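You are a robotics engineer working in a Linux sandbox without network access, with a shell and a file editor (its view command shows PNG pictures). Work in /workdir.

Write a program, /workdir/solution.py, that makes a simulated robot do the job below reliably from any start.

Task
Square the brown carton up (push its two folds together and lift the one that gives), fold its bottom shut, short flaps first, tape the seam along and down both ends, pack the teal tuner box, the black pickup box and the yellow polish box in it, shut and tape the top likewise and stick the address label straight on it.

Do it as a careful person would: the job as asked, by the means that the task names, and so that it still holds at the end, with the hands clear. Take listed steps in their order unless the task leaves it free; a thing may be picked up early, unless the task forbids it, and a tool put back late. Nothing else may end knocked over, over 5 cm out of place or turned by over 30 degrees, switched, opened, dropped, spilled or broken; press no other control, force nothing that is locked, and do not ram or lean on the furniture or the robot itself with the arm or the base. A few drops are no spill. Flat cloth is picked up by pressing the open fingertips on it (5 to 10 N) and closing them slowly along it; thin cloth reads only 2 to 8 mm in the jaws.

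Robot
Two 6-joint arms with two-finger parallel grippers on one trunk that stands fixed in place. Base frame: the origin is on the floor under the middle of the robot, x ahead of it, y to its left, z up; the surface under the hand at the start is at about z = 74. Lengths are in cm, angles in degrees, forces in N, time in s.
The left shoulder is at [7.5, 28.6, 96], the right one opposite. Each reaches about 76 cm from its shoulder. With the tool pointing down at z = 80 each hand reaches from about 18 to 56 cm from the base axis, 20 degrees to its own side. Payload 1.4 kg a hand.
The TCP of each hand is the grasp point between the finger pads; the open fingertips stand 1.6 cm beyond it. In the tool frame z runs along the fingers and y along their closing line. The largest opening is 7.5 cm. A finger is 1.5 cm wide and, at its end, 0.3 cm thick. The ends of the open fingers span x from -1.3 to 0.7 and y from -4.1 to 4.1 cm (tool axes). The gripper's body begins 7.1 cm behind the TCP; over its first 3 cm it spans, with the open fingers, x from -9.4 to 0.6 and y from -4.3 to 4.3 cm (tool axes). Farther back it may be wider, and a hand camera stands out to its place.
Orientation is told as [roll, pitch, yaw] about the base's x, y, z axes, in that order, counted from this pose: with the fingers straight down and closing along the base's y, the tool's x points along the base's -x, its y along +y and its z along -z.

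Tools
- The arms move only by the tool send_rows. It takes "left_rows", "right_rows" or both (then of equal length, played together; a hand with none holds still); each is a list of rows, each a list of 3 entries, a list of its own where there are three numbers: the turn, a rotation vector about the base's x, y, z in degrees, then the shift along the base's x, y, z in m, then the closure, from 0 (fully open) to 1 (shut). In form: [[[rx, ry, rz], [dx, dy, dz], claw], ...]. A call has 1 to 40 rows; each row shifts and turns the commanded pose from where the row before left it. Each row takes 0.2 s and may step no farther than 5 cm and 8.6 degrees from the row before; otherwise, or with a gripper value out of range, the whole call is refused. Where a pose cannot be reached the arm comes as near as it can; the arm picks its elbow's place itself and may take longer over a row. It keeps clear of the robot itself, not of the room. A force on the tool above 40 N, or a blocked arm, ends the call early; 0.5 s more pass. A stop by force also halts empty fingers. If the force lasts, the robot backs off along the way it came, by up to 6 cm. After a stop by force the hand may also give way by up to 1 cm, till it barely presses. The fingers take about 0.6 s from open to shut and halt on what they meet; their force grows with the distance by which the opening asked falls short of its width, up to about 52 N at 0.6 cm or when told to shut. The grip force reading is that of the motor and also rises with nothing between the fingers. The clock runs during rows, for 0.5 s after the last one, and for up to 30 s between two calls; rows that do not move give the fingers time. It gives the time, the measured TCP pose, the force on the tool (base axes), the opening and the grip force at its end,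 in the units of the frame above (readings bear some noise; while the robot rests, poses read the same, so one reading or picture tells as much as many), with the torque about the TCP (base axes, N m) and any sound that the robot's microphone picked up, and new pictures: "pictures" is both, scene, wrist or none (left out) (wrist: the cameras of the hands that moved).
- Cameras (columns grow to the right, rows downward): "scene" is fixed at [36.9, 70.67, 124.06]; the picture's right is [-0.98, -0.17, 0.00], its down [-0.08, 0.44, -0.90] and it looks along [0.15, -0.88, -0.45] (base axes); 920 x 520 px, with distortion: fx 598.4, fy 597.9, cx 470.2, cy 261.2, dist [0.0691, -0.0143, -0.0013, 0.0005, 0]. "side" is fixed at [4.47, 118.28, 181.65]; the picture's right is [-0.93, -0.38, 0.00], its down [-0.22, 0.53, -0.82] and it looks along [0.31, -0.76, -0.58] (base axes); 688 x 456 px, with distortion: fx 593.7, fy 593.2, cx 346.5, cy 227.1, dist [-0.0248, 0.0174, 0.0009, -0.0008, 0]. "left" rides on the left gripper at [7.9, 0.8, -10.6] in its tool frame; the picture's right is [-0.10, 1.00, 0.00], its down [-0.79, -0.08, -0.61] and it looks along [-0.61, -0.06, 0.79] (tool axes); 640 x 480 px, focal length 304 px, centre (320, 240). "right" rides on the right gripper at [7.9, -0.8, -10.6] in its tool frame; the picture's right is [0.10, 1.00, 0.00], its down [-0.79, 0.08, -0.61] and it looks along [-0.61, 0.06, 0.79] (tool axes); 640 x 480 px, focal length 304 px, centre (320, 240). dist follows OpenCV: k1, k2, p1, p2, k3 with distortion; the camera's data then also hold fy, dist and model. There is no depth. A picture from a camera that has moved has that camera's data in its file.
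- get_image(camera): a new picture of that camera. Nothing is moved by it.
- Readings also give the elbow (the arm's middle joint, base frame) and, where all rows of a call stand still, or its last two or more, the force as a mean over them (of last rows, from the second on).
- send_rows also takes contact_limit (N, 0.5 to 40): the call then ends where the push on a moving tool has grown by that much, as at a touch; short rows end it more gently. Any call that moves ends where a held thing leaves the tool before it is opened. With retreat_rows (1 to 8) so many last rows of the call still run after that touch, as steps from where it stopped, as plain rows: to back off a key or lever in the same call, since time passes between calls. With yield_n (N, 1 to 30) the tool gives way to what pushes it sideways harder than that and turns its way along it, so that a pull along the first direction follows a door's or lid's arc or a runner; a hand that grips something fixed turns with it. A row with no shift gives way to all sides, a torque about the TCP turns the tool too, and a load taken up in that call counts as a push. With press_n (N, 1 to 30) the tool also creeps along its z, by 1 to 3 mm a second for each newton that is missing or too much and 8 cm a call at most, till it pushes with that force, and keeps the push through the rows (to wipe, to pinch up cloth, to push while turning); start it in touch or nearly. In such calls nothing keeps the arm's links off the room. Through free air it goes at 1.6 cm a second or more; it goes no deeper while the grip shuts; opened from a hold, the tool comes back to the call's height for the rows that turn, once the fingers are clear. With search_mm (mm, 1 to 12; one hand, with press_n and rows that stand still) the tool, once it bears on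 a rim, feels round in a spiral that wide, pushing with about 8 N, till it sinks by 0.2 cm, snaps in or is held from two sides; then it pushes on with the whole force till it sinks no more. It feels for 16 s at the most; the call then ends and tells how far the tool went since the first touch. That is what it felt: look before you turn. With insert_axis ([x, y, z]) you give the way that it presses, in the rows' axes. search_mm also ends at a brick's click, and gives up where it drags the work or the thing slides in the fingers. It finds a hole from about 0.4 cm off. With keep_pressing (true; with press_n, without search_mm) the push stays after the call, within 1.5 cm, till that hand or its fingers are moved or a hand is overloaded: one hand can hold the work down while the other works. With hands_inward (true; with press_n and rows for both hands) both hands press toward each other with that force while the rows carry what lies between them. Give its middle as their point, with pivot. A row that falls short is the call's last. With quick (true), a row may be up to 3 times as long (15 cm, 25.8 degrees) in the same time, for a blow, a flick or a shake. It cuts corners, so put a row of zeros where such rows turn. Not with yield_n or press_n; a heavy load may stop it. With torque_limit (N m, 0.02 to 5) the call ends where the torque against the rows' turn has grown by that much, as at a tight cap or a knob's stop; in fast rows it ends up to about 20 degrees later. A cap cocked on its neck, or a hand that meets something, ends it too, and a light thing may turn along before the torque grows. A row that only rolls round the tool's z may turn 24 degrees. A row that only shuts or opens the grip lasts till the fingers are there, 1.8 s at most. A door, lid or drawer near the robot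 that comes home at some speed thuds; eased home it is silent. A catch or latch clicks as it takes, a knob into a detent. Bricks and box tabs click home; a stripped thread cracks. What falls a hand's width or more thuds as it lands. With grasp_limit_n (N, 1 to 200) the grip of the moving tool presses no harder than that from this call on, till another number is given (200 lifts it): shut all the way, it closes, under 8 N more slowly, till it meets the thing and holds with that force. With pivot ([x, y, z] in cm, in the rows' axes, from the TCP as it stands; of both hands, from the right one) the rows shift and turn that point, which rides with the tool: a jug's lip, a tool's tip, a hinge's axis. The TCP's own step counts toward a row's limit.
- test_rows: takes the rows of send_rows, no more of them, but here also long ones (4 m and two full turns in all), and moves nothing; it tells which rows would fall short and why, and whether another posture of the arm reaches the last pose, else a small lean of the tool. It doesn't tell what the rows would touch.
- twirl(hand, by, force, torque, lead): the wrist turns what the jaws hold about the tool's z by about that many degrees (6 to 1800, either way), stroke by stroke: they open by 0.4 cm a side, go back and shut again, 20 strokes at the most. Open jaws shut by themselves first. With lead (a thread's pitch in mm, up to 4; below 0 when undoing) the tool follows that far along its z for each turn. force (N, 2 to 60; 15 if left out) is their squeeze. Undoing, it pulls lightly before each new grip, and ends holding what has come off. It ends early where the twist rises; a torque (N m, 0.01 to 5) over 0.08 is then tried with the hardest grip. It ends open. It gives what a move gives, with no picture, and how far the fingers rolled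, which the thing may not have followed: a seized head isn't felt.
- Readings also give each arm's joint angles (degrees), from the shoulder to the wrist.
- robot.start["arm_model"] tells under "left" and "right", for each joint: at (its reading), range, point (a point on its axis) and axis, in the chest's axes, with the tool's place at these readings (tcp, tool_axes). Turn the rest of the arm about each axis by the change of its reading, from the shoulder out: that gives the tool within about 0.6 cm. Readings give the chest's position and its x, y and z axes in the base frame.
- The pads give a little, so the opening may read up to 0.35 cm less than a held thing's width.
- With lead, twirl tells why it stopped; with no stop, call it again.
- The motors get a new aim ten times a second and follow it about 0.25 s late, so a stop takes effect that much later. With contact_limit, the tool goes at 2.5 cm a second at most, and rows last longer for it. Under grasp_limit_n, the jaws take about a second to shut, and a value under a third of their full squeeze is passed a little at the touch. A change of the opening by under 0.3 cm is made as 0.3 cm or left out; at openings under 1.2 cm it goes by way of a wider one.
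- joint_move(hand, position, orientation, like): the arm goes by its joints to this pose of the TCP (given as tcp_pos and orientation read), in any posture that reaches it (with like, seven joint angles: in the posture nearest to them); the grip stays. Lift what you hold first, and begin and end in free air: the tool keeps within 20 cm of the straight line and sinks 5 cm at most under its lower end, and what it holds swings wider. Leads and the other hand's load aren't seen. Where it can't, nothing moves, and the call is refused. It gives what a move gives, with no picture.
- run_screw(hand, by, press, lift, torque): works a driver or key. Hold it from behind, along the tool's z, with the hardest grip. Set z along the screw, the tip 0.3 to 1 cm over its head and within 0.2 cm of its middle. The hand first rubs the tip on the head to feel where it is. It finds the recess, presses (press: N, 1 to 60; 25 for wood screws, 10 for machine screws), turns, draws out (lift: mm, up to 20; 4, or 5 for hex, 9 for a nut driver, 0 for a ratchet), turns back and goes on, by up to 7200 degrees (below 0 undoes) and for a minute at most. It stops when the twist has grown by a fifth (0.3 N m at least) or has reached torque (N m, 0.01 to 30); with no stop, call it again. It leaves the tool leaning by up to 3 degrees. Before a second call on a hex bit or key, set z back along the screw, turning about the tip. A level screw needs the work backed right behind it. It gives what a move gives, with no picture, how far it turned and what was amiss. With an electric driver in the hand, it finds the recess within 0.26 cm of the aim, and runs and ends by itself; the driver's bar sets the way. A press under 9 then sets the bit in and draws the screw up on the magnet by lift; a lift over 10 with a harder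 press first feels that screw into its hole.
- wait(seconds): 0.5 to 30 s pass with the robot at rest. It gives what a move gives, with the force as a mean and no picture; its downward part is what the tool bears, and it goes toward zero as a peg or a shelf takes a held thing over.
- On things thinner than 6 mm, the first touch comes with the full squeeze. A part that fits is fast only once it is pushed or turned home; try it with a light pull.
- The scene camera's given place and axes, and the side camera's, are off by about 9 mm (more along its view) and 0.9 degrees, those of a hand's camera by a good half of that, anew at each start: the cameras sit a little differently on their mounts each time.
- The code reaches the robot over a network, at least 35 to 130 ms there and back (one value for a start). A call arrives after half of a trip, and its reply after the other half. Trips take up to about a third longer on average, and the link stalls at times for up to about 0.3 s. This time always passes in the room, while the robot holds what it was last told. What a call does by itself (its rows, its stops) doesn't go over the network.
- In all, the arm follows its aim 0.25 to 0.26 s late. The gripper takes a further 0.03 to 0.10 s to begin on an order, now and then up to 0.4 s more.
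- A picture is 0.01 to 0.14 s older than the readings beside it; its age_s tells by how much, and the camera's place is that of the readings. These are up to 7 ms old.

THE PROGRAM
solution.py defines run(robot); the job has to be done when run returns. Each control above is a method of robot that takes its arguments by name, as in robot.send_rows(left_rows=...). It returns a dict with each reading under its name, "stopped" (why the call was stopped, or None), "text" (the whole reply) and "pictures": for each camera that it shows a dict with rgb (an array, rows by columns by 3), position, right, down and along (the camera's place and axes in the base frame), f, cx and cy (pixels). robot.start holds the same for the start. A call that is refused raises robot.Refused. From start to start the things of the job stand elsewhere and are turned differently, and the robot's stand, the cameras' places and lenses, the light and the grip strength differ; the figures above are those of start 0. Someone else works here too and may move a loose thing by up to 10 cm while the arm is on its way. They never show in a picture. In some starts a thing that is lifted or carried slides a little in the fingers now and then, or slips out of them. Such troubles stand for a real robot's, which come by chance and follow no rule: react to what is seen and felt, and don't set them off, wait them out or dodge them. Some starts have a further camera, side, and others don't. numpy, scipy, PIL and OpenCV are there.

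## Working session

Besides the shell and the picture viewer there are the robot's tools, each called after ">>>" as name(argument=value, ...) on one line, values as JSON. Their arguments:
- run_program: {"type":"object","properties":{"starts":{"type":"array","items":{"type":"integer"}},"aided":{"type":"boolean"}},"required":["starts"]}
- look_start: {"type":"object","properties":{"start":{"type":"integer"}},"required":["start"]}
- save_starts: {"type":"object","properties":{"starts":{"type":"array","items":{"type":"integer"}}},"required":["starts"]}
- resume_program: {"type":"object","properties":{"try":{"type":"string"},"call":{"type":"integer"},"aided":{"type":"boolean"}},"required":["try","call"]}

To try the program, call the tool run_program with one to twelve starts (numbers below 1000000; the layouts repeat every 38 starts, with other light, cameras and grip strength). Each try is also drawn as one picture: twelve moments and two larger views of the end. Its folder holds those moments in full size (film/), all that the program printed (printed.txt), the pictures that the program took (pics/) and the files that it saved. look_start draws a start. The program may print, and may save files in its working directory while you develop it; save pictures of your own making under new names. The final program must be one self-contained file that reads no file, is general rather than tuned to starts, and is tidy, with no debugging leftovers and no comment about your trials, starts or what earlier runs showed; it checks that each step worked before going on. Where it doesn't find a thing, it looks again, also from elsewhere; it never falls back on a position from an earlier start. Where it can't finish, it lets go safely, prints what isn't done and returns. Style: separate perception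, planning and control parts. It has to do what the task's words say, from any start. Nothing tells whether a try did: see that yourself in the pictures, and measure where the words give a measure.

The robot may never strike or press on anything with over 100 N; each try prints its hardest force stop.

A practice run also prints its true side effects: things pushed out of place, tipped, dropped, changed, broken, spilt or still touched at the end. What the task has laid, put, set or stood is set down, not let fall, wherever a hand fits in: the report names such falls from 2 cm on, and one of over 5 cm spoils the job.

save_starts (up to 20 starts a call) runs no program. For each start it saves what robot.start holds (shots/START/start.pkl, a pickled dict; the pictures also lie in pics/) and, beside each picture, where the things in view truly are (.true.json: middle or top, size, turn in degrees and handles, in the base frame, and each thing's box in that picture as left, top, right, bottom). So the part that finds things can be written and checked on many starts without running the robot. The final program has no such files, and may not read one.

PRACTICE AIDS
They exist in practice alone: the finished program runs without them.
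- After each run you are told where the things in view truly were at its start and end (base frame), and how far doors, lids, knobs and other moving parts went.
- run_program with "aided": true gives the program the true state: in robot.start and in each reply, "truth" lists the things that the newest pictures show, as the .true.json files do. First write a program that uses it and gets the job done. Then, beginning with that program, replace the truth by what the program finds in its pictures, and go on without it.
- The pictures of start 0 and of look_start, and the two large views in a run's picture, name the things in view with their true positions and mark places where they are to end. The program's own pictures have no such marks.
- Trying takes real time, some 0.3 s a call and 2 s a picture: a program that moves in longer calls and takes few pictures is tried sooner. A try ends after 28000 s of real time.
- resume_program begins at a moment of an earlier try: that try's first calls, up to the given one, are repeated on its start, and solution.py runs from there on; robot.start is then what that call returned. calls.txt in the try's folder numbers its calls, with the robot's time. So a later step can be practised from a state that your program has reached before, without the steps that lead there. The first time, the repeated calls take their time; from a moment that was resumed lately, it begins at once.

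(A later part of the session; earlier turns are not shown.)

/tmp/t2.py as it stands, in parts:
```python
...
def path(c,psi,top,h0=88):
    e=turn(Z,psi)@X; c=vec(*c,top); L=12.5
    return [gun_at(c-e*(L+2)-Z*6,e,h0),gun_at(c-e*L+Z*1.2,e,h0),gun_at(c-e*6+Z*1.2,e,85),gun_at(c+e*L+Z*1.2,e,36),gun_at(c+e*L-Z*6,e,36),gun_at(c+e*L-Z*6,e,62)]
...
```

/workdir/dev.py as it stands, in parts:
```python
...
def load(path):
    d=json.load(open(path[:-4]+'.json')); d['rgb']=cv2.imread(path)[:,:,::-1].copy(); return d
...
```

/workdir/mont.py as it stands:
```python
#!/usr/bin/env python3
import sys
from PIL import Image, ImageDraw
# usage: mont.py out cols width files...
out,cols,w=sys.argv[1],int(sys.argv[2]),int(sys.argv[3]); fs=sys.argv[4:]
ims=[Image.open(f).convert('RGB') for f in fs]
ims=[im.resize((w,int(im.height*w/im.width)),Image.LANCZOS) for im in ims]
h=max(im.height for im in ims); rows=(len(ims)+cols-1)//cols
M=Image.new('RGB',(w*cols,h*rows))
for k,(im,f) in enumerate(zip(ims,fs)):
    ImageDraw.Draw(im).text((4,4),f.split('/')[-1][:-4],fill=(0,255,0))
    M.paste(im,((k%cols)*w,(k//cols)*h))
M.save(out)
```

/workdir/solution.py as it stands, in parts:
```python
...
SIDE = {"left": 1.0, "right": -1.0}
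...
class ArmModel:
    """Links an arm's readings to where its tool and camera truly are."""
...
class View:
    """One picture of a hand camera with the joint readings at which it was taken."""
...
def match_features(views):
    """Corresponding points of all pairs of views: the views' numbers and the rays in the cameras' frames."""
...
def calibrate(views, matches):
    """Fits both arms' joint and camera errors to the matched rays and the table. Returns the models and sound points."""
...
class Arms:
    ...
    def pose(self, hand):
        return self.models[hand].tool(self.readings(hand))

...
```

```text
truly, at the start (base frame, cm): brown carton middle [45.4, -0.2, 74.2], turned -87.0 degrees; teal tuner box middle [57.8, -46.6, 76.0], turned -178.0 degrees; brown carton inside top [40.9, -0.4, 82.3], turned -87.0 degrees; black pickup box middle [42.4, -40.5, 75.7], turned 118.0 degrees; yellow polish box middle [58.1, -34.6, 75.7], turned -145.0 degrees; address label middle [69.9, -43.3, 81.5], turned -78.0 degrees; brown carton left bottom flap middle [36.5, 2.4, 74.8], turned to 0.0 degrees (shut 90.0, open 0.0); brown carton front bottom flap middle [36.3, -0.6, 74.2], turned to 0.0 degrees (shut 90.0, open 0.0); brown carton back bottom flap middle [37.0, -16.6, 75.1], turned to 0.0 degrees (shut 90.0, open 0.0); brown carton left wall middle [45.2, 2.8, 74.8], turned to 2.0 degrees (shut 90.0, open 0.0); brown carton back wall middle [46.1, -16.2, 75.1], turned to 178.0 degrees (shut 90.0, open 0.0); brown carton left top flap middle [54.0, 3.2, 74.8], turned to 0.0 degrees (shut 90.0, open 0.0); brown carton front top flap middle [54.5, 0.2, 74.2], turned to 0.0 degrees (shut 90.0, open 0.0); brown carton back top flap middle [55.2, -15.7, 75.1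], turned to 0.0 degrees (shut 90.0, open 0.0); red tape gun middle [52.3, 21.6, 76.9], turned 3.0 degrees
truly, at the end (base frame, cm): brown carton middle [45.4, -0.2, 74.2], turned -87.0 degrees; teal tuner box middle [57.8, -46.6, 76.0], turned -178.0 degrees; brown carton inside top [40.9, -0.4, 82.3], turned -87.0 degrees; black pickup box middle [42.4, -40.5, 75.7], turned 118.0 degrees; yellow polish box middle [58.1, -34.6, 75.7], turned -145.0 degrees; address label middle [69.9, -43.3, 81.5], turned -78.0 degrees; brown carton right bottom flap middle [37.5, -19.6, 74.5], turned to -0.0 degrees (shut 90.0, open 0.0); grey bar magnet middle [42.5, 38.5, 74.4], turned -90.0 degrees; brown carton back bottom flap middle [37.0, -16.6, 75.1], turned to 0.0 degrees (shut 90.0, open 0.0); grey bar magnet middle [47.5, 38.5, 74.4], turned -90.0 degrees; brown carton back wall middle [46.1, -16.2, 75.1], turned to 178.0 degrees (shut 90.0, open 0.0); red tape gun middle [52.3, 21.6, 76.9], turned 3.0 degrees; green pickup base middle [41.3, 54.5, 76.2], turned -90.0 degrees; wound coil middle [54.0, 38.0, 74.7], turned -90.0 degrees; brown carton back top flap middle [55.2, -15.7, 75.1], turned to 0.0 degrees (shut 90.0, open 0.0); brown carton left bottom flap middle [36.5, 2.4, 74.8], turned to 0.0 degrees (shut 90.0, open 0.0)
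truly, parts that move: brown carton left bottom flap turns from 90 (shut) to 0 (open) degrees: 0 at the start, 0 to 0 on the way, 0 at the end; brown carton front bottom flap turns from 90 (shut) to 0 (open) degrees: 0 at the start, 0 to 0 on the way, 0 at the end; brown carton back bottom flap turns from 90 (shut) to 0 (open) degrees: 0 at the start, 0 to 0 on the way, 0 at the end; brown carton left wall turns from 90 (shut) to 0 (open) degrees: 2 at the start, 2 to 2 on the way, 2 at the end; brown carton back wall turns from 90 (shut) to 0 (open) degrees: 178 at the start, 178 to 178 on the way, 178 at the end; brown carton left top flap turns from 90 (shut) to 0 (open) degrees: 0 at the start, 0 to 0 on the way, 0 at the end; brown carton front top flap turns from 90 (shut) to 0 (open) degrees: 0 at the start, 0 to 0 on the way, 0 at the end; brown carton back top flap turns from 90 (shut) to 0 (open) degrees: 0 at the start, 0 to 0 on the way, 0 at the end

start 14: the program ran to its end; ended at 69 s after 52 calls; force stops 0; side effects: none; picture: runs/069_start14/film.png
truly, at the start (base frame, cm): brown carton middle [47.8, 10.9, 74.2], turned -115.0 degrees; teal tuner box middle [43.5, -26.5, 76.0], turned -91.0 degrees; brown carton inside top [43.8, 12.8, 82.3], turned -115.0 degrees; black pickup box middle [33.6, -26.1, 75.7], turned -97.0 degrees; yellow polish box middle [52.6, -26.4, 75.7], turned 72.0 degrees; address label middle [63.3, -31.3, 81.5], turned -107.0 degrees; brown carton right wall middle [39.7, -6.3, 74.5], turned to 2.0 degrees (shut 90.0, open 0.0); brown carton back bottom flap middle [32.7, 0.3, 75.1], turned to 0.0 degrees (shut 90.0, open 0.0); brown carton front bottom flap middle [39.5, 14.8, 74.2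], turned to 0.0 degrees (shut 90.0, open 0.0); brown carton left bottom flap middle [41.2, 17.3, 74.8], turned to 0.0 degrees (shut 90.0, open 0.0); brown carton right top flap middle [47.6, -10.1, 74.5], turned to -0.0 degrees (shut 90.0, open 0.0); brown carton back wall middle [41.0, -3.6, 75.1], turned to 178.0 degrees (shut 90.0, open 0.0); brown carton right bottom flap middle [31.8, -2.6, 74.5], turned to -0.0 degrees (shut 90.0, open 0.0); brown carton back top flap middle [49.2, -7.5, 75.1], turned to 0.0 degrees (shut 90.0, open 0.0); brown carton left wall middle [49.1, 13.6, 74.8], turned to 2.0 degrees (shut 90.0, open 0.0); brown carton front top flap middle [56.1, 7.0, 74.2], turned to 0.0 degrees (shut 90.0, open 0.0)
truly, at the end (base frame, cm): brown carton middle [47.8, 10.9, 74.2], turned -115.0 degrees; teal tuner box middle [43.5, -26.5, 76.0], turned -91.0 degrees; brown carton inside top [43.8, 12.8, 82.3], turned -115.0 degrees; black pickup box middle [33.6, -26.1, 75.7], turned -97.0 degrees; yellow polish box middle [52.6, -26.4, 75.7], turned 72.0 degrees; address label middle [63.3, -31.3, 81.5], turned -107.0 degrees; red tape gun middle [47.4, 33.3, 76.9], turned -1.0 degrees; brown carton left bottom flap middle [41.2, 17.3, 74.8], turned to 0.0 degrees (shut 90.0, open 0.0); grey bar magnet middle [37.5, 48.5, 74.4], turned -90.0 degrees; brown carton front bottom flap middle [39.5, 14.8, 74.2], turned to 0.0 degrees (shut 90.0, open 0.0); grey bar magnet middle [42.5, 48.5, 74.4], turned -90.0 degrees; wound coil middle [49.0, 48.0, 74.7], turned -90.0 degrees; brown carton left wall middle [49.1, 13.6, 74.8], turned to 2.0 degrees (shut 90.0, open 0.0); brown carton right wall middle [39.7, -6.3, 74.5], turned to 2.0 degrees (shut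 90.0, open 0.0); brown carton right top flap middle [47.6, -10.1, 74.5], turned to -0.0 degrees (shut 90.0, open 0.0); brown carton right bottom flap middle [31.8, -2.6, 74.5], turned to -0.0 degrees (shut 90.0, open 0.0)
truly, parts that move: brown carton right wall turns from 90 (shut) to 0 (open) degrees: 2 at the start, 2 to 2 on the way, 2 at the end; brown carton back bottom flap turns from 90 (shut) to 0 (open) degrees: 0 at the start, 0 to 0 on the way, 0 at the end; brown carton front bottom flap turns from 90 (shut) to 0 (open) degrees: 0 at the start, 0 to 0 on the way, 0 at the end; brown carton left bottom flap turns from 90 (shut) to 0 (open) degrees: 0 at the start, 0 to 0 on the way, 0 at the end; brown carton right top flap turns from 90 (shut) to 0 (open) degrees: -0 at the start, -0 to -0 on the way, -0 at the end; brown carton back wall turns from 90 (shut) to 0 (open) degrees: 178 at the start, 178 to 178 on the way, 178 at the end; brown carton right bottom flap turns from 90 (shut) to 0 (open) degrees: -0 at the start, -0 to -0 on the way, -0 at the end; brown carton back top flap turns from 90 (shut) to 0 (open) degrees: 0 at the start, 0 to 0 on the way, 0 at the end

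start 21: the program ran to its end; ended at 68 s after 52 calls; force stops 0; side effects: none; picture: runs/069_start21/film.png
truly, at the start (base frame, cm): brown carton middle [28.2, 2.7, 74.2], turned -83.0 degrees; teal tuner box middle [36.8, -33.7, 76.0], turned 84.0 degrees; brown carton inside top [23.8, 2.2, 82.3], turned -83.0 degrees; black pickup box middle [22.4, -34.4, 75.7], turned -83.0 degrees; yellow polish box middle [44.6, -28.1, 75.7], turned -83.0 degrees; address label middle [56.3, -40.8, 81.5], turned -64.0 degrees; brown carton left wall middle [27.8, 5.7, 74.8], turned to 2.0 degrees (shut 90.0, open 0.0); brown carton left bottom flap middle [19.2, 4.6, 74.8], turned to 0.0 degrees (shut 90.0, open 0.0); brown carton front bottom flap middle [19.2, 1.6, 74.2], turned to 0.0 degrees (shut 90.0, open 0.0); brown carton left top flap middle [36.5, 6.8, 74.8], turned to 0.0 degrees (shut 90.0, open 0.0); brown carton front top flap middle [37.3, 3.9, 74.2], turned to 0.0 degrees (shut 90.0, open 0.0); brown carton back wall middle [30.3, -13.1, 75.1], turned to 178.0 degrees (shut 90.0, open 0.0); brown carton back bottom flap middle [21.2, -14.3, 75.1], turned to 0.0 degrees (shut 90.0, open 0.0); brown carton back top flap middle [39.3, -12.0, 75.1], turned to 0.0 degrees (shut 90.0, open 0.0); brown carton right wall middle [30.7, -16.1, 74.5], turned to 2.0 degrees (shut 90.0, open 0.0); brown carton right bottom flap middle [22.0, -17.2, 74.5], turned to -0.0 degrees (shut 90.0, open 0.0)
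truly, at the end (base frame, cm): brown carton middle [28.2, 2.7, 74.2], turned -83.0 degrees; teal tuner box middle [36.8, -33.7, 76.0], turned 84.0 degrees; brown carton inside top [23.8, 2.2, 82.3], turned -83.0 degrees; black pickup box middle [22.4, -34.4, 75.7], turned -83.0 degrees; yellow polish box middle [44.6, -28.1, 75.7], turned -83.0 degrees; address label middle [56.3, -40.8, 81.5], turned -64.0 degrees; red tape gun middle [35.6, 24.2, 76.9], turned 0.0 degrees; grey bar magnet middle [27.5, 38.5, 74.4], turned -90.0 degrees; grey bar magnet middle [32.5, 38.5, 74.4], turned -90.0 degrees; wound coil middle [39.0, 38.0, 74.7], turned -90.0 degrees; brown carton right wall middle [30.7, -16.1, 74.5], turned to 2.0 degrees (shut 90.0, open 0.0); wound coil middle [45.0, 38.0, 74.7], turned -90.0 degrees; brown carton back wall middle [30.3, -13.1, 75.1], turned to 178.0 degrees (shut 90.0, open 0.0); brown carton back bottom flap middle [21.2, -14.3, 75.1], turned to 0.0 degrees (shut 90.0, open 0.0); brown carton right top flap middle [39.3, -15.0, 74.5], turned to -0.0 degrees (shut 90.0, open 0.0); brown carton back top flap middle [39.3, -12.0, 75.1], turned to 0.0 degrees (shut 90.0, open 0.0)
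truly, parts that move: brown carton left wall turns from 90 (shut) to 0 (open) degrees: 2 at the start, 2 to 2 on the way, 2 at the end; brown carton left bottom flap turns from 90 (shut) to 0 (open) degrees: 0 at the start, 0 to 0 on the way, 0 at the end; brown carton front bottom flap turns from 90 (shut) to 0 (open) degrees: 0 at the start, 0 to 0 on the way, 0 at the end; brown carton left top flap turns from 90 (shut) to 0 (open) degrees: 0 at the start, 0 to 0 on the way, 0 at the end; brown carton front top flap turns from 90 (shut) to 0 (open) degrees: 0 at the start, 0 to 0 on the way, 0 at the end; brown carton back wall turns from 90 (shut) to 0 (open) degrees: 178 at the start, 178 to 178 on the way, 178 at the end; brown carton back bottom flap turns from 90 (shut) to 0 (open) degrees: 0 at the start, 0 to 0 on the way, 0 at the end; brown carton back top flap turns from 90 (shut) to 0 (open) degrees: 0 at the start, 0 to 0 on the way, 0 at the end

start 23: the program ran to its end; ended at 68 s after 52 calls; force stops 0; side effects: none; picture: runs/069_start23/film.png
truly, at the start (base frame, cm): brown carton middle [48.6, 13.4, 74.2], turned -108.0 degrees; teal tuner box middle [45.4, -24.7, 76.0], turned 99.0 degrees; brown carton inside top [44.4, 14.7, 82.3], turned -108.0 degrees; black pickup box middle [36.3, -30.2, 75.7], turned 101.0 degrees; yellow polish box middle [55.9, -26.7, 75.7], turned 70.0 degrees; address label middle [66.4, -29.5, 81.5], turned -68.0 degrees; brown carton back bottom flap middle [35.0, 0.9, 75.1], turned to 0.0 degrees (shut 90.0, open 0.0); brown carton right bottom flap middle [34.5, -2.1, 74.5], turned to -0.0 degrees (shut 90.0, open 0.0); brown carton back wall middle [43.7, -1.9, 75.1],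 turned to 178.0 degrees (shut 90.0, open 0.0); brown carton front bottom flap middle [39.9, 16.1, 74.2], turned to 0.0 degrees (shut 90.0, open 0.0); brown carton right wall middle [42.8, -4.8, 74.5], turned to 2.0 degrees (shut 90.0, open 0.0); brown carton left bottom flap middle [41.2, 18.9, 74.8], turned to 0.0 degrees (shut 90.0, open 0.0); brown carton left wall middle [49.5, 16.2, 74.8], turned to 2.0 degrees (shut 90.0, open 0.0); brown carton back top flap middle [52.4, -4.7, 75.1], turned to 0.0 degrees (shut 90.0, open 0.0); brown carton right top flap middle [51.1, -7.4, 74.5], turned to -0.0 degrees (shut 90.0, open 0.0); brown carton front top flap middle [57.3, 10.6, 74.2], turned to 0.0 degrees (shut 90.0, open 0.0)
truly, at the end (base frame, cm): brown carton middle [48.6, 13.4, 74.2], turned -108.0 degrees; teal tuner box middle [45.4, -24.7, 76.0], turned 99.0 degrees; brown carton inside top [44.4, 14.7, 82.3], turned -108.0 degrees; black pickup box middle [36.3, -30.2, 75.7], turned 101.0 degrees; yellow polish box middle [55.9, -26.7, 75.7], turned 70.0 degrees; address label middle [66.4, -29.5, 81.5], turned -68.0 degrees; brown carton left bottom flap middle [41.2, 18.9, 74.8], turned to 0.0 degrees (shut 90.0, open 0.0); grey bar magnet middle [37.5, 48.5, 74.4], turned -90.0 degrees; brown carton front bottom flap middle [39.9, 16.1, 74.2], turned to 0.0 degrees (shut 90.0, open 0.0); grey bar magnet middle [42.5, 48.5, 74.4], turned -90.0 degrees; red tape gun middle [51.2, 34.9, 76.9], turned 0.0 degrees; wound coil middle [49.0, 48.0, 74.7], turned -90.0 degrees; brown carton left wall middle [49.5, 16.2, 74.8], turned to 2.0 degrees (shut 90.0, open 0.0); wound coil middle [55.0, 48.0, 74.7], turned -90.0 degrees; brown carton right wall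 middle [42.8, -4.8, 74.5], turned to 2.0 degrees (shut 90.0, open 0.0); brown carton right bottom flap middle [34.5, -2.1, 74.5], turned to -0.0 degrees (shut 90.0, open 0.0)
truly, parts that move: brown carton back bottom flap turns from 90 (shut) to 0 (open) degrees: 0 at the start, 0 to 0 on the way, 0 at the end; brown carton right bottom flap turns from 90 (shut) to 0 (open) degrees: -0 at the start, -0 to -0 on the way, -0 at the end; brown carton back wall turns from 90 (shut) to 0 (open) degrees: 178 at the start, 178 to 178 on the way, 178 at the end; brown carton front bottom flap turns from 90 (shut) to 0 (open) degrees: 0 at the start, 0 to 0 on the way, 0 at the end; brown carton right wall turns from 90 (shut) to 0 (open) degrees: 2 at the start, 2 to 2 on the way, 2 at the end; brown carton left bottom flap turns from 90 (shut) to 0 (open) degrees: 0 at the start, 0 to 0 on the way, 0 at the end; brown carton left wall turns from 90 (shut) to 0 (open) degrees: 2 at the start, 2 to 2 on the way, 2 at the end; brown carton back top flap turns from 90 (shut) to 0 (open) degrees: 0 at the start, 0 to 0 on the way, 0 at the end

start 28: the program ran to its end; ended at 66 s after 52 calls; force stops 0; side effects: none; picture: runs/069_start28/film.png
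truly, at the start (base frame, cm): brown carton middle [37.8, 4.4, 74.2], turned -93.0 degrees; teal tuner box middle [34.6, -40.7, 76.0], turned 163.0 degrees; brown carton inside top [33.4, 4.6, 82.3], turned -93.0 degrees; black pickup box middle [31.8, -28.9, 75.7], turned -92.0 degrees; yellow polish box middle [45.7, -31.6, 75.7], turned -86.0 degrees; address label middle [55.2, -32.7, 81.5], turned -88.0 degrees; brown carton left bottom flap middle [29.3, 7.8, 74.8], turned to 0.0 degrees (shut 90.0, open 0.0); brown carton front bottom flap middle [28.7, 4.9, 74.2], turned to 0.0 degrees (shut 90.0, open 0.0); brown carton left wall middle [38.0, 7.4, 74.8], turned to 2.0 degrees (shut 90.0, open 0.0); brown carton back bottom flap middle [27.8, -11.1, 75.1], turned to 0.0 degrees (shut 90.0, open 0.0); brown carton back wall middle [37.0, -11.6, 75.1], turned to 178.0 degrees (shut 90.0, open 0.0); brown carton right bottom flap middle [28.1, -14.1, 74.5], turned to -0.0 degrees (shut 90.0, open 0.0); brown carton left top flap middle [46.7, 6.9, 74.8], turned to 0.0 degrees (shut 90.0, open 0.0); brown carton front top flap middle [47.0, 3.8, 74.2], turned to 0.0 degrees (shut 90.0, open 0.0); brown carton right wall middle [36.8, -14.6, 74.5], turned to 2.0 degrees (shut 90.0, open 0.0); red tape gun middle [35.9, 26.1, 76.9], turned 4.0 degrees
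truly, at the end (base frame, cm): brown carton middle [37.8, 4.4, 74.2], turned -93.0 degrees; teal tuner box middle [34.6, -40.7, 76.0], turned 163.0 degrees; brown carton inside top [33.4, 4.6, 82.3], turned -93.0 degrees; black pickup box middle [31.8, -28.9, 75.7], turned -92.0 degrees; yellow polish box middle [45.7, -31.6, 75.7], turned -86.0 degrees; address label middle [55.2, -32.7, 81.5], turned -88.0 degrees; red tape gun middle [35.9, 26.1, 76.9], turned 4.0 degrees; grey bar magnet middle [32.5, 43.5, 74.4], turned -90.0 degrees; wound coil middle [39.0, 43.0, 74.7], turned -90.0 degrees; wound coil middle [45.0, 43.0, 74.7], turned -90.0 degrees; brown carton right wall middle [36.8, -14.6, 74.5], turned to 2.0 degrees (shut 90.0, open 0.0); brown carton back bottom flap middle [27.8, -11.1, 75.1], turned to 0.0 degrees (shut 90.0, open 0.0); brown carton back wall middle [37.0, -11.6, 75.1], turned to 178.0 degrees (shut 90.0, open 0.0); brown carton left bottom flap middle [29.3, 7.8, 74.8], turned to 0.0 degrees (shut 90.0, open 0.0); brown carton right top flap middle [45.5, -15.1, 74.5], turned to -0.0 degrees (shut 90.0, open 0.0); brown carton left wall middle [38.0, 7.4, 74.8], turned to 2.0 degrees (shut 90.0, open 0.0)
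truly, parts that move: brown carton left bottom flap turns from 90 (shut) to 0 (open) degrees: 0 at the start, 0 to 0 on the way, 0 at the end; brown carton front bottom flap turns from 90 (shut) to 0 (open) degrees: 0 at the start, 0 to 0 on the way, 0 at the end; brown carton left wall turns from 90 (shut) to 0 (open) degrees: 2 at the start, 2 to 2 on the way, 2 at the end; brown carton back bottom flap turns from 90 (shut) to 0 (open) degrees: 0 at the start, 0 to 0 on the way, 0 at the end; brown carton back wall turns from 90 (shut) to 0 (open) degrees: 178 at the start, 178 to 178 on the way, 178 at the end; brown carton right bottom flap turns from 90 (shut) to 0 (open) degrees: -0 at the start, -0 to -0 on the way, -0 at the end; brown carton left top flap turns from 90 (shut) to 0 (open) degrees: 0 at the start, 0 to 0 on the way, 0 at the end; brown carton front top flap turns from 90 (shut) to 0 (open) degrees: 0 at the start, 0 to 0 on the way, 0 at the end

start 29: the program ran to its end; ended at 66 s after 52 calls; force stops 0; side effects: none; picture: runs/069_start29/film.png
truly, at the start (base frame, cm): brown carton middle [46.2, 4.1, 74.2], turned -54.0 degrees; teal tuner box middle [53.9, -42.8, 76.0], turned -165.0 degrees; brown carton inside top [42.6, 1.5, 82.3], turned -54.0 degrees; black pickup box middle [39.1, -38.6, 75.7], turned 120.0 degrees; yellow polish box middle [54.2, -32.0, 75.7], turned -4.0 degrees; address label middle [67.8, -37.8, 81.5], turned -109.0 degrees; brown carton left bottom flap middle [37.3, 1.5, 74.8], turned to 0.0 degrees (shut 90.0, open 0.0); brown carton front bottom flap middle [38.8, -1.2, 74.2], turned to 0.0 degrees (shut 90.0, open 0.0); brown carton left wall middle [44.5, 6.6, 74.8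], turned to 2.0 degrees (shut 90.0, open 0.0); brown carton back bottom flap middle [48.1, -14.2, 75.1], turned to 0.0 degrees (shut 90.0, open 0.0); brown carton right bottom flap middle [50.1, -16.4, 74.5], turned to -0.0 degrees (shut 90.0, open 0.0); brown carton left top flap middle [51.6, 11.7, 74.8], turned to 0.0 degrees (shut 90.0, open 0.0); brown carton back wall middle [55.5, -8.9, 75.1], turned to 178.0 degrees (shut 90.0, open 0.0); brown carton front top flap middle [53.6, 9.4, 74.2], turned to 0.0 degrees (shut 90.0, open 0.0); label feeder middle [70.2, -38.7, 77.7], turned -109.0 degrees; brown carton back top flap middle [62.9, -3.6, 75.1], turned to 0.0 degrees (shut 90.0, open 0.0)
truly, at the end (base frame, cm): brown carton middle [46.2, 4.1, 74.2], turned -54.0 degrees; teal tuner box middle [53.9, -42.8, 76.0], turned -165.0 degrees; brown carton inside top [42.6, 1.5, 82.3], turned -54.0 degrees; black pickup box middle [39.1, -38.6, 75.7], turned 120.0 degrees; yellow polish box middle [54.2, -32.0, 75.7], turned -4.0 degrees; address label middle [67.8, -37.8, 81.5], turned -109.0 degrees; grey bar magnet middle [42.5, 43.5, 74.4], turned -90.0 degrees; grey bar magnet middle [47.5, 43.5, 74.4], turned -90.0 degrees; red tape gun middle [52.6, 29.0, 76.9], turned 3.0 degrees; brown carton back bottom flap middle [48.1, -14.2, 75.1], turned to 0.0 degrees (shut 90.0, open 0.0); brown carton right bottom flap middle [50.1, -16.4, 74.5], turned to -0.0 degrees (shut 90.0, open 0.0); wound coil middle [54.0, 43.0, 74.7], turned -90.0 degrees; green pickup base middle [41.3, 59.5, 76.2], turned -90.0 degrees; brown carton left wall middle [44.5, 6.6, 74.8], turned to 2.0 degrees (shut 90.0, open 0.0); brown carton left top flap middle [51.6, 11.7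, 74.8], turned to 0.0 degrees (shut 90.0, open 0.0); brown carton front bottom flap middle [38.8, -1.2, 74.2], turned to 0.0 degrees (shut 90.0, open 0.0)
truly, parts that move: brown carton left bottom flap turns from 90 (shut) to 0 (open) degrees: 0 at the start, 0 to 0 on the way, 0 at the end; brown carton front bottom flap turns from 90 (shut) to 0 (open) degrees: 0 at the start, 0 to 0 on the way, 0 at the end; brown carton left wall turns from 90 (shut) to 0 (open) degrees: 2 at the start, 2 to 2 on the way, 2 at the end; brown carton back bottom flap turns from 90 (shut) to 0 (open) degrees: 0 at the start, 0 to 0 on the way, 0 at the end; brown carton right bottom flap turns from 90 (shut) to 0 (open) degrees: -0 at the start, -0 to -0 on the way, -0 at the end; brown carton left top flap turns from 90 (shut) to 0 (open) degrees: 0 at the start, 0 to 0 on the way, 0 at the end; brown carton back wall turns from 90 (shut) to 0 (open) degrees: 178 at the start, 178 to 178 on the way, 178 at the end; brown carton front top flap turns from 90 (shut) to 0 (open) degrees: 0 at the start, 0 to 0 on the way, 0 at the end

start 33: the program ran to its end; ended at 69 s after 52 calls; force stops 0; side effects: none; picture: runs/069_start33/film.png
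truly, at the start (base frame, cm): brown carton middle [37.3, 15.4, 74.2], turned -91.0 degrees; teal tuner box middle [41.0, -34.4, 76.0], turned 102.0 degrees; brown carton inside top [32.9, 15.5, 82.3], turned -91.0 degrees; black pickup box middle [29.7, -25.8, 75.7], turned -63.0 degrees; yellow polish box middle [35.1, -15.0, 75.7], turned -174.0 degrees; address label middle [60.7, -31.9, 81.5], turned -103.0 degrees; brown carton back bottom flap middle [27.9, -0.4, 75.1], turned to 0.0 degrees (shut 90.0, open 0.0); brown carton right bottom flap middle [28.2, -3.4, 74.5], turned to -0.0 degrees (shut 90.0, open 0.0); brown carton back wall middle [37.0, -0.6, 75.1], turned to 178.0 degrees (shut 90.0, open 0.0); brown carton front bottom flap middle [28.2, 15.6, 74.2], turned to 0.0 degrees (shut 90.0, open 0.0); brown carton left bottom flap middle [28.6, 18.6, 74.8], turned to 0.0 degrees (shut 90.0, open 0.0); brown carton right wall middle [36.9, -3.6, 74.5], turned to 2.0 degrees (shut 90.0, open 0.0); brown carton left wall middle [37.4, 18.4, 74.8], turned to 2.0 degrees (shut 90.0, open 0.0); brown carton back top flap middle [46.1, -0.8, 75.1], turned to 0.0 degrees (shut 90.0, open 0.0); brown carton right top flap middle [45.7, -3.8, 74.5], turned to -0.0 degrees (shut 90.0, open 0.0); brown carton front top flap middle [46.4, 15.2, 74.2], turned to 0.0 degrees (shut 90.0, open 0.0)
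truly, at the end (base frame, cm): brown carton middle [37.3, 15.4, 74.2], turned -91.0 degrees; teal tuner box middle [41.0, -34.4, 76.0], turned 102.0 degrees; brown carton inside top [32.9, 15.5, 82.3], turned -91.0 degrees; black pickup box middle [29.7, -25.8, 75.7], turned -63.0 degrees; yellow polish box middle [35.1, -15.0, 75.7], turned -174.0 degrees; address label middle [60.7, -31.9, 81.5], turned -103.0 degrees; brown carton left bottom flap middle [28.6, 18.6, 74.8], turned to 0.0 degrees (shut 90.0, open 0.0); brown carton left wall middle [37.4, 18.4, 74.8], turned to 2.0 degrees (shut 90.0, open 0.0); grey bar magnet middle [32.5, 48.5, 74.4], turned -90.0 degrees; brown carton front bottom flap middle [28.2, 15.6, 74.2], turned to 0.0 degrees (shut 90.0, open 0.0); grey bar magnet middle [37.5, 48.5, 74.4], turned -90.0 degrees; red tape gun middle [49.0, 34.7, 76.9], turned 0.0 degrees; brown carton left top flap middle [46.1, 18.2, 74.8], turned to 0.0 degrees (shut 90.0, open 0.0); wound coil middle [44.0, 48.0, 74.7], turned -90.0 degrees; brown carton front top flap middle [46.4, 15.2, 74.2], turned to 0.0 degrees (shut 90.0, open 0.0); wound coil middle [50.0, 48.0, 74.7], turned -90.0 degrees
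truly, parts that move: brown carton back bottom flap turns from 90 (shut) to 0 (open) degrees: 0 at the start, 0 to 0 on the way, 0 at the end; brown carton right bottom flap turns from 90 (shut) to 0 (open) degrees: -0 at the start, -0 to -0 on the way, -0 at the end; brown carton back wall turns from 90 (shut) to 0 (open) degrees: 178 at the start, 178 to 178 on the way, 178 at the end; brown carton front bottom flap turns from 90 (shut) to 0 (open) degrees: 0 at the start, 0 to 0 on the way, 0 at the end; brown carton left bottom flap turns from 90 (shut) to 0 (open) degrees: 0 at the start, 0 to 0 on the way, 0 at the end; brown carton right wall turns from 90 (shut) to 0 (open) degrees: 2 at the start, 2 to 2 on the way, 2 at the end; brown carton left wall turns from 90 (shut) to 0 (open) degrees: 2 at the start, 2 to 2 on the way, 2 at the end; brown carton back top flap turns from 90 (shut) to 0 (open) degrees: 0 at the start, 0 to 0 on the way, 0 at the end

start 34: the program ran to its end; ended at 65 s after 52 calls; force stops 0; side effects: none; picture: runs/069_start34/film.png
truly, at the start (base frame, cm): brown carton middle [26.9, 7.9, 74.2], turned -87.0 degrees; teal tuner box middle [42.7, -26.6, 76.0], turned 110.0 degrees; brown carton inside top [22.5, 7.7, 82.3], turned -87.0 degrees; black pickup box middle [25.4, -27.1, 75.7], turned -125.0 degrees; yellow polish box middle [40.9, -37.7, 75.7], turned -159.0 degrees; address label middle [53.8, -33.0, 81.5], turned -87.0 degrees; brown carton back wall middle [27.7, -8.0, 75.1], turned to 178.0 degrees (shut 90.0, open 0.0); brown carton left wall middle [26.8, 10.9, 74.8], turned to 2.0 degrees (shut 90.0, open 0.0); brown carton back bottom flap middle [18.6, -8.5, 75.1], turned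 to 0.0 degrees (shut 90.0, open 0.0); brown carton back top flap middle [36.8, -7.6, 75.1], turned to 0.0 degrees (shut 90.0, open 0.0); brown carton right wall middle [27.9, -11.1, 74.5], turned to 2.0 degrees (shut 90.0, open 0.0); brown carton front bottom flap middle [17.8, 7.5, 74.2], turned to 0.0 degrees (shut 90.0, open 0.0); brown carton front top flap middle [36.1, 8.4, 74.2], turned to 0.0 degrees (shut 90.0, open 0.0); brown carton left bottom flap middle [18.1, 10.5, 74.8], turned to 0.0 degrees (shut 90.0, open 0.0); brown carton left top flap middle [35.5, 11.4, 74.8], turned to 0.0 degrees (shut 90.0, open 0.0); brown carton right bottom flap middle [19.1, -11.5, 74.5], turned to -0.0 degrees (shut 90.0, open 0.0)
truly, at the end (base frame, cm): brown carton middle [26.9, 7.9, 74.2], turned -87.0 degrees; teal tuner box middle [42.7, -26.6, 76.0], turned 110.0 degrees; brown carton inside top [22.5, 7.7, 82.3], turned -87.0 degrees; black pickup box middle [25.4, -27.1, 75.7], turned -125.0 degrees; yellow polish box middle [40.9, -37.7, 75.7], turned -159.0 degrees; address label middle [53.8, -33.0, 81.5], turned -87.0 degrees; red tape gun middle [36.7, 33.5, 76.9], turned 0.0 degrees; grey bar magnet middle [32.5, 48.5, 74.4], turned -90.0 degrees; grey bar magnet middle [27.5, 48.5, 74.4], turned -90.0 degrees; wound coil middle [39.0, 48.0, 74.7], turned -90.0 degrees; brown carton left wall middle [26.8, 10.9, 74.8], turned to 2.0 degrees (shut 90.0, open 0.0); brown carton left top flap middle [35.5, 11.4, 74.8], turned to 0.0 degrees (shut 90.0, open 0.0); brown carton right wall middle [27.9, -11.1, 74.5], turned to 2.0 degrees (shut 90.0, open 0.0); wound coil middle [45.0, 48.0, 74.7], turned -90.0 degrees; brown carton right top flap middle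 [36.6, -10.6, 74.5], turned to -0.0 degrees (shut 90.0, open 0.0); label feeder middle [56.4, -32.9, 77.7], turned -87.0 degrees
truly, parts that move: brown carton back wall turns from 90 (shut) to 0 (open) degrees: 178 at the start, 178 to 178 on the way, 178 at the end; brown carton left wall turns from 90 (shut) to 0 (open) degrees: 2 at the start, 2 to 2 on the way, 2 at the end; brown carton back bottom flap turns from 90 (shut) to 0 (open) degrees: 0 at the start, 0 to 0 on the way, 0 at the end; brown carton back top flap turns from 90 (shut) to 0 (open) degrees: 0 at the start, 0 to 0 on the way, 0 at the end; brown carton right wall turns from 90 (shut) to 0 (open) degrees: 2 at the start, 2 to 2 on the way, 2 at the end; brown carton front bottom flap turns from 90 (shut) to 0 (open) degrees: 0 at the start, 0 to 0 on the way, 0 at the end; brown carton front top flap turns from 90 (shut) to 0 (open) degrees: 0 at the start, 0 to 0 on the way, 0 at the end; brown carton left bottom flap turns from 90 (shut) to 0 (open) degrees: 0 at the start, 0 to 0 on the way, 0 at the end

start 37: the program ran to its end; ended at 66 s after 52 calls; force stops 0; side effects: none; picture: runs/069_start37/film.png
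truly, at the start (base frame, cm): brown carton middle [54.2, 9.7, 74.2], turned -106.0 degrees; teal tuner box middle [55.5, -23.2, 76.0], turned -33.0 degrees; brown carton inside top [50.0, 10.9, 82.3], turned -106.0 degrees; black pickup box middle [39.7, -23.9, 75.7], turned -97.0 degrees; yellow polish box middle [50.5, -35.3, 75.7], turned 58.0 degrees; address label middle [69.8, -29.6, 81.5], turned -82.0 degrees; brown carton back bottom flap middle [41.2, -3.2, 75.1], turned to 0.0 degrees (shut 90.0, open 0.0); brown carton front bottom flap middle [45.5, 12.2, 74.2], turned to 0.0 degrees (shut 90.0, open 0.0); brown carton left bottom flap middle [46.6, 15.0, 74.8], turned to 0.0 degrees (shut 90.0, open 0.0); brown carton right bottom flap middle [40.7, -6.2, 74.5], turned to -0.0 degrees (shut 90.0, open 0.0); brown carton back wall middle [50.0, -5.7, 75.1], turned to 178.0 degrees (shut 90.0, open 0.0); brown carton left wall middle [55.1, 12.6, 74.8], turned to 2.0 degrees (shut 90.0, open 0.0); brown carton right wall middle [49.1, -8.6, 74.5], turned to 2.0 degrees (shut 90.0, open 0.0); red tape gun middle [51.1, 32.0, 76.9], turned -2.0 degrees; brown carton left top flap middle [63.5, 10.3, 74.8], turned to 0.0 degrees (shut 90.0, open 0.0); brown carton back top flap middle [58.8, -8.1, 75.1], turned to 0.0 degrees (shut 90.0, open 0.0)
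truly, at the end (base frame, cm): brown carton middle [54.2, 9.7, 74.2], turned -106.0 degrees; teal tuner box middle [55.5, -23.2, 76.0], turned -33.0 degrees; brown carton inside top [50.0, 10.9, 82.3], turned -106.0 degrees; black pickup box middle [39.7, -23.9, 75.7], turned -97.0 degrees; yellow polish box middle [50.5, -35.3, 75.7], turned 58.0 degrees; address label middle [69.8, -29.6, 81.5], turned -82.0 degrees; red tape gun middle [51.1, 32.0, 76.9], turned -2.0 degrees; grey bar magnet middle [42.5, 48.5, 74.4], turned -90.0 degrees; brown carton left bottom flap middle [46.6, 15.0, 74.8], turned to 0.0 degrees (shut 90.0, open 0.0); grey bar magnet middle [47.5, 48.5, 74.4], turned -90.0 degrees; brown carton front bottom flap middle [45.5, 12.2, 74.2], turned to 0.0 degrees (shut 90.0, open 0.0); brown carton right bottom flap middle [40.7, -6.2, 74.5], turned to -0.0 degrees (shut 90.0, open 0.0); wound coil middle [54.0, 48.0, 74.7], turned -90.0 degrees; brown carton right wall middle [49.1, -8.6, 74.5], turned to 2.0 degrees (shut 90.0, open 0.0); brown carton back bottom flap middle [41.2, -3.2, 75.1], turned to 0.0 degrees (shut 90.0, open 0.0); brown carton left wall middle [55.1, 12.6, 74.8], turned to 2.0 degrees (shut 90.0, open 0.0)
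truly, parts that move: brown carton back bottom flap turns from 90 (shut) to 0 (open) degrees: 0 at the start, 0 to 0 on the way, 0 at the end; brown carton front bottom flap turns from 90 (shut) to 0 (open) degrees: 0 at the start, 0 to 0 on the way, 0 at the end; brown carton left bottom flap turns from 90 (shut) to 0 (open) degrees: 0 at the start, 0 to 0 on the way, 0 at the end; brown carton right bottom flap turns from 90 (shut) to 0 (open) degrees: -0 at the start, -0 to -0 on the way, -0 at the end; brown carton back wall turns from 90 (shut) to 0 (open) degrees: 178 at the start, 178 to 178 on the way, 178 at the end; brown carton left wall turns from 90 (shut) to 0 (open) degrees: 2 at the start, 2 to 2 on the way, 2 at the end; brown carton right wall turns from 90 (shut) to 0 (open) degrees: 2 at the start, 2 to 2 on the way, 2 at the end; brown carton left top flap turns from 90 (shut) to 0 (open) degrees: 0 at the start, 0 to 0 on the way, 0 at the end
```

```bash
cd /workdir; ls -la --time-style=full-iso runs/069_start1/solution.py runs/069_start*/survey.pkl | awk '{print $7}' | tr '\n' ' '; cat >> dev.py <<'E'
STARTS69=(1,3,8,12,14,21,23,28,29,33,34,37)
def survey(run):
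    data,T=pickle.load(open(f'/workdir/runs/{run}/survey.pkl','rb')); fs=sorted(glob.glob(f'/workdir/runs/{run}/pics/*.png'))
    fs=[f for f in fs if not os.path.basename(f).startswith('000') and f.endswith(('left.png','right.png'))][:len(data)]
    return [View(h,dict(rgb=cv2.imread(f)[:,:,::-1],f=ff,cx=c[0]+.5,cy=c[1]+.5),q,ArmModel(h)) for (h,q,ff,c),f in zip(data,fs)],T
E
cat > /tmp/c2.py <<'E'
exec(open('/workdir/dev.py').read()); import time, resource
for s in map(int,sys.argv[1:]):
    V,T=survey(f'069_start{s}'); t=time.time(); M=match_features(V); t1=time.time(); models,pts=calibrate(V,M)
    print(s,len(M[0]),len(pts),'t',round(t1-t,1),round(time.time()-t1,1),'MB',resource.getrusage(0).ru_maxrss//1000, np.bincount(np.r_[M[0],M[1]],minlength=24)//10)
    for h in SIDE: print('   ',models[h].errors)
    pickle.dump(({h:m.errors for h,m in models.items()},[(v.pose.p,v.pose.R) for v in V],pts),open(f'/workdir/runs/069_start{s}/cal.pkl','wb'))
E
export OMP_NUM_THREADS=1 OPENBLAS_NUM_THREADS=1; python /tmp/c2.py 1 3 8 12 14 21 > /tmp/o1 & python /tmp/c2.py 23 28 29 33 34 37 > /tmp/o2; wait; cat /tmp/o1 /tmp/o2; cd runs/069_start21/pics; python ../../../mont.py /workdir/pics/m.png 6 280 $(ls *.png | tail -24)
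```

```text
11:41:25.687406190 11:43:02.425154849 11:44:13.685854664 11:43:39.929716292 11:43:42.673240041 11:43:15.620499423 11:43:42.594721220 11:43:43.781014381 11:43:15.907292204 11:44:09.733590293 11:44:10.387024759 11:44:10.129757627 11:43:09.429381804 1 10539 4786 t 5.3 1.3 MB 315 [ 66  68  39  52  79 115 115  89 100  68  74 119  69  66  74  82 125 120 135  93  99  70  58 121]
    [ 1.1   0.56 -0.07 -1.03  3.01  0.32  0.06  0.66 -0.59 -0.14 -0.02 -0.19 -0.19 -1.13]
    [ 0.3   0.38  0.09 -0.59  1.28  3.29 -0.32  0.19  0.8   0.42  0.19  0.01  0.12 -1.18]
3 10678 4580 t 5.1 1.3 MB 315 [ 50  74  59  69  77 103 116  86  99  60  65 127  83  70  69  82 100 126 114 102 103  72  75 144]
    [ 0.85  0.48 -0.2  -2.49  0.65 -1.19 -0.14  0.41  0.39 -0.39  0.18 -0.1   0.05 -1.17]
    [-0.79 -0.07  0.52 -1.17  0.1   3.99  0.1   0.11  0.02 -0.11  0.05  0.04  0.07 -1.1 ]
8 14826 6894 t 5.4 1.6 MB 334 [ 93  91  94 114 151 173 154 148 156  78 104 176  81  72 119 108 158 162 169 137 120  62  67 166]
    [-2.4  -0.07  0.3   1.16 -1.78 -2.18 -0.01 -0.17  0.37 -0.42 -0.36  0.09  0.35 -0.65]
    [ 1.96  0.28 -0.23 -2.95  0.52  1.57  0.61 -0.52 -0.47 -0.21  0.67  0.16  0.25 -0.89]
12 10495 4145 t 4.8 1.4 MB 334 [ 66  72  57  71  81 121 107  99 107  63  69 113  77 108  57  61 104  98 126  68  98  62  71 131]
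    [ 0.5   0.49 -0.03  0.49  0.6  -0.57 -0.41  0.34  0.19  0.25  0.1  -0.09  0.   -1.14]
    [-0.03  0.18 -0.37  1.18  0.33 -2.39 -0.16  0.09 -0.44  0.56  0.55 -0.07 -0.26 -0.68]
14 9917 4592 t 4.3 1.2 MB 334 [ 50  57  42  46  66  90  85  85 100  45  73  94  90  78  66  97  98 109 131  77  99  85  80 130]
    [ 0.11  0.92 -0.19  1.29  0.1   1.44 -0.09  0.27  0.46 -0.13 -0.13 -0.1   0.16 -1.41]
    [-0.17  0.45  0.04  1.11 -0.27  0.58 -0.25 -0.36  0.12 -0.46  0.15  0.12 -0.03 -1.02]
21 11013 4051 t 5.0 1.4 MB 334 [106 100  63  74 121 148 127 108 103  81  92 148  71  54  48  67 100  90 114  96  78  49  59  94]
    [ 0.15  0.02 -0.08  0.97 -0.07 -4.46 -0.27 -0.63  1.06 -0.58 -0.09  0.25  0.1  -0.56]
    [-0.65  0.38  0.16  1.2  -2.25 -2.63 -0.48  0.58  0.32  0.23  0.07 -0.2  -0.12 -0.92]
23 14574 6692 t 5.6 1.5 MB 298 [ 83 105 110  85 143 162 154 119 110  92 112 156 103  89  85 116 147 165 173 122 132  91  83 167]
    [-0.46 -0.43  0.07 -2.24  0.59  1.82  0.71  0.08 -0.33 -0.05 -0.54 -0.04  0.21 -0.69]
    [ 0.19  0.12 -0.12 -3.98 -2.02 -5.19 -0.29  0.33 -0.51  0.28 -0.45 -0.18 -0.13 -0.96]
28 11181 4840 t 4.6 1.3 MB 331 [ 67  64  58  70 109 114 107 105 105  57  58 119  95  78  94 101 125 108 132  96 121  66  60 116]
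    [-2.43  0.56 -0.22  3.81 -1.59 -1.4  -0.04  0.59 -0.45  0.39 -0.72 -0.14  0.4  -0.63]
    [ 2.03  0.14 -0.28 -1.9   0.03 -1.06 -0.36 -0.03  0.55 -0.27  0.25 -0.   -0.12 -0.73]
29 15893 6663 t 5.1 1.5 MB 331 [110 113 109 126 147 190 170 159 169 114 115 168  90 104  83 107 137 158 168 139 156  72  92 172]
    [ 2.72  0.26  0.25 -3.12 -1.11  0.93 -0.51 -0.18 -0.1  -0.16  0.24  0.02  0.03 -1.15]
    [-2.68  0.1   0.55  4.67  0.92 -0.73 -0.69  0.06  1.29  0.07  0.29 -0.02 -0.11 -0.66]
33 9644 3839 t 4.3 1.2 MB 331 [ 70  80  63  70 104 105 102  98 119  65  75 109  68  48  51  67  86  87  86  87  87  54  50  89]
    [-0.79 -0.08 -0.21  3.62  0.   -0.71 -0.58  0.19  0.43  0.56  0.01 -0.05  0.08 -0.19]
    [ 0.24  0.16 -0.06  0.98 -1.56 -0.19 -0.49  0.25  0.24 -0.03  0.32 -0.06 -0.19 -0.56]
34 11003 4496 t 4.8 1.6 MB 356 [ 89  87  63  71  99 127 106  95  89  61  81 131  67  65  66  94 112 102 111 108 101  72  73 119]
    [-1.04  0.12  0.07  0.71 -2.68  2.54 -0.63 -0.55  0.94  0.14 -0.64  0.1   0.32 -0.66]
    [-0.42  0.01  0.03  0.08 -1.85 -0.92  0.31  0.43  0.3   0.17  0.09 -0.14 -0.3  -0.7 ]
37 12085 5021 t 6.2 1.8 MB 357 [ 63  95  89  80 104 134 129 119 124  73  91 131  74  73  64  95 116 113 128 101 129  80  73 127]
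    [-0.07  0.33  0.2   1.92 -0.94  2.21  0.04 -0.16  0.43 -0.05  0.01  0.01  0.2  -0.89]
    [ 0.38  0.16  0.08  3.62  2.64 -0.38  0.48 -0.2  -0.25  0.16 -0.33  0.04  0.01 -0.76]
```

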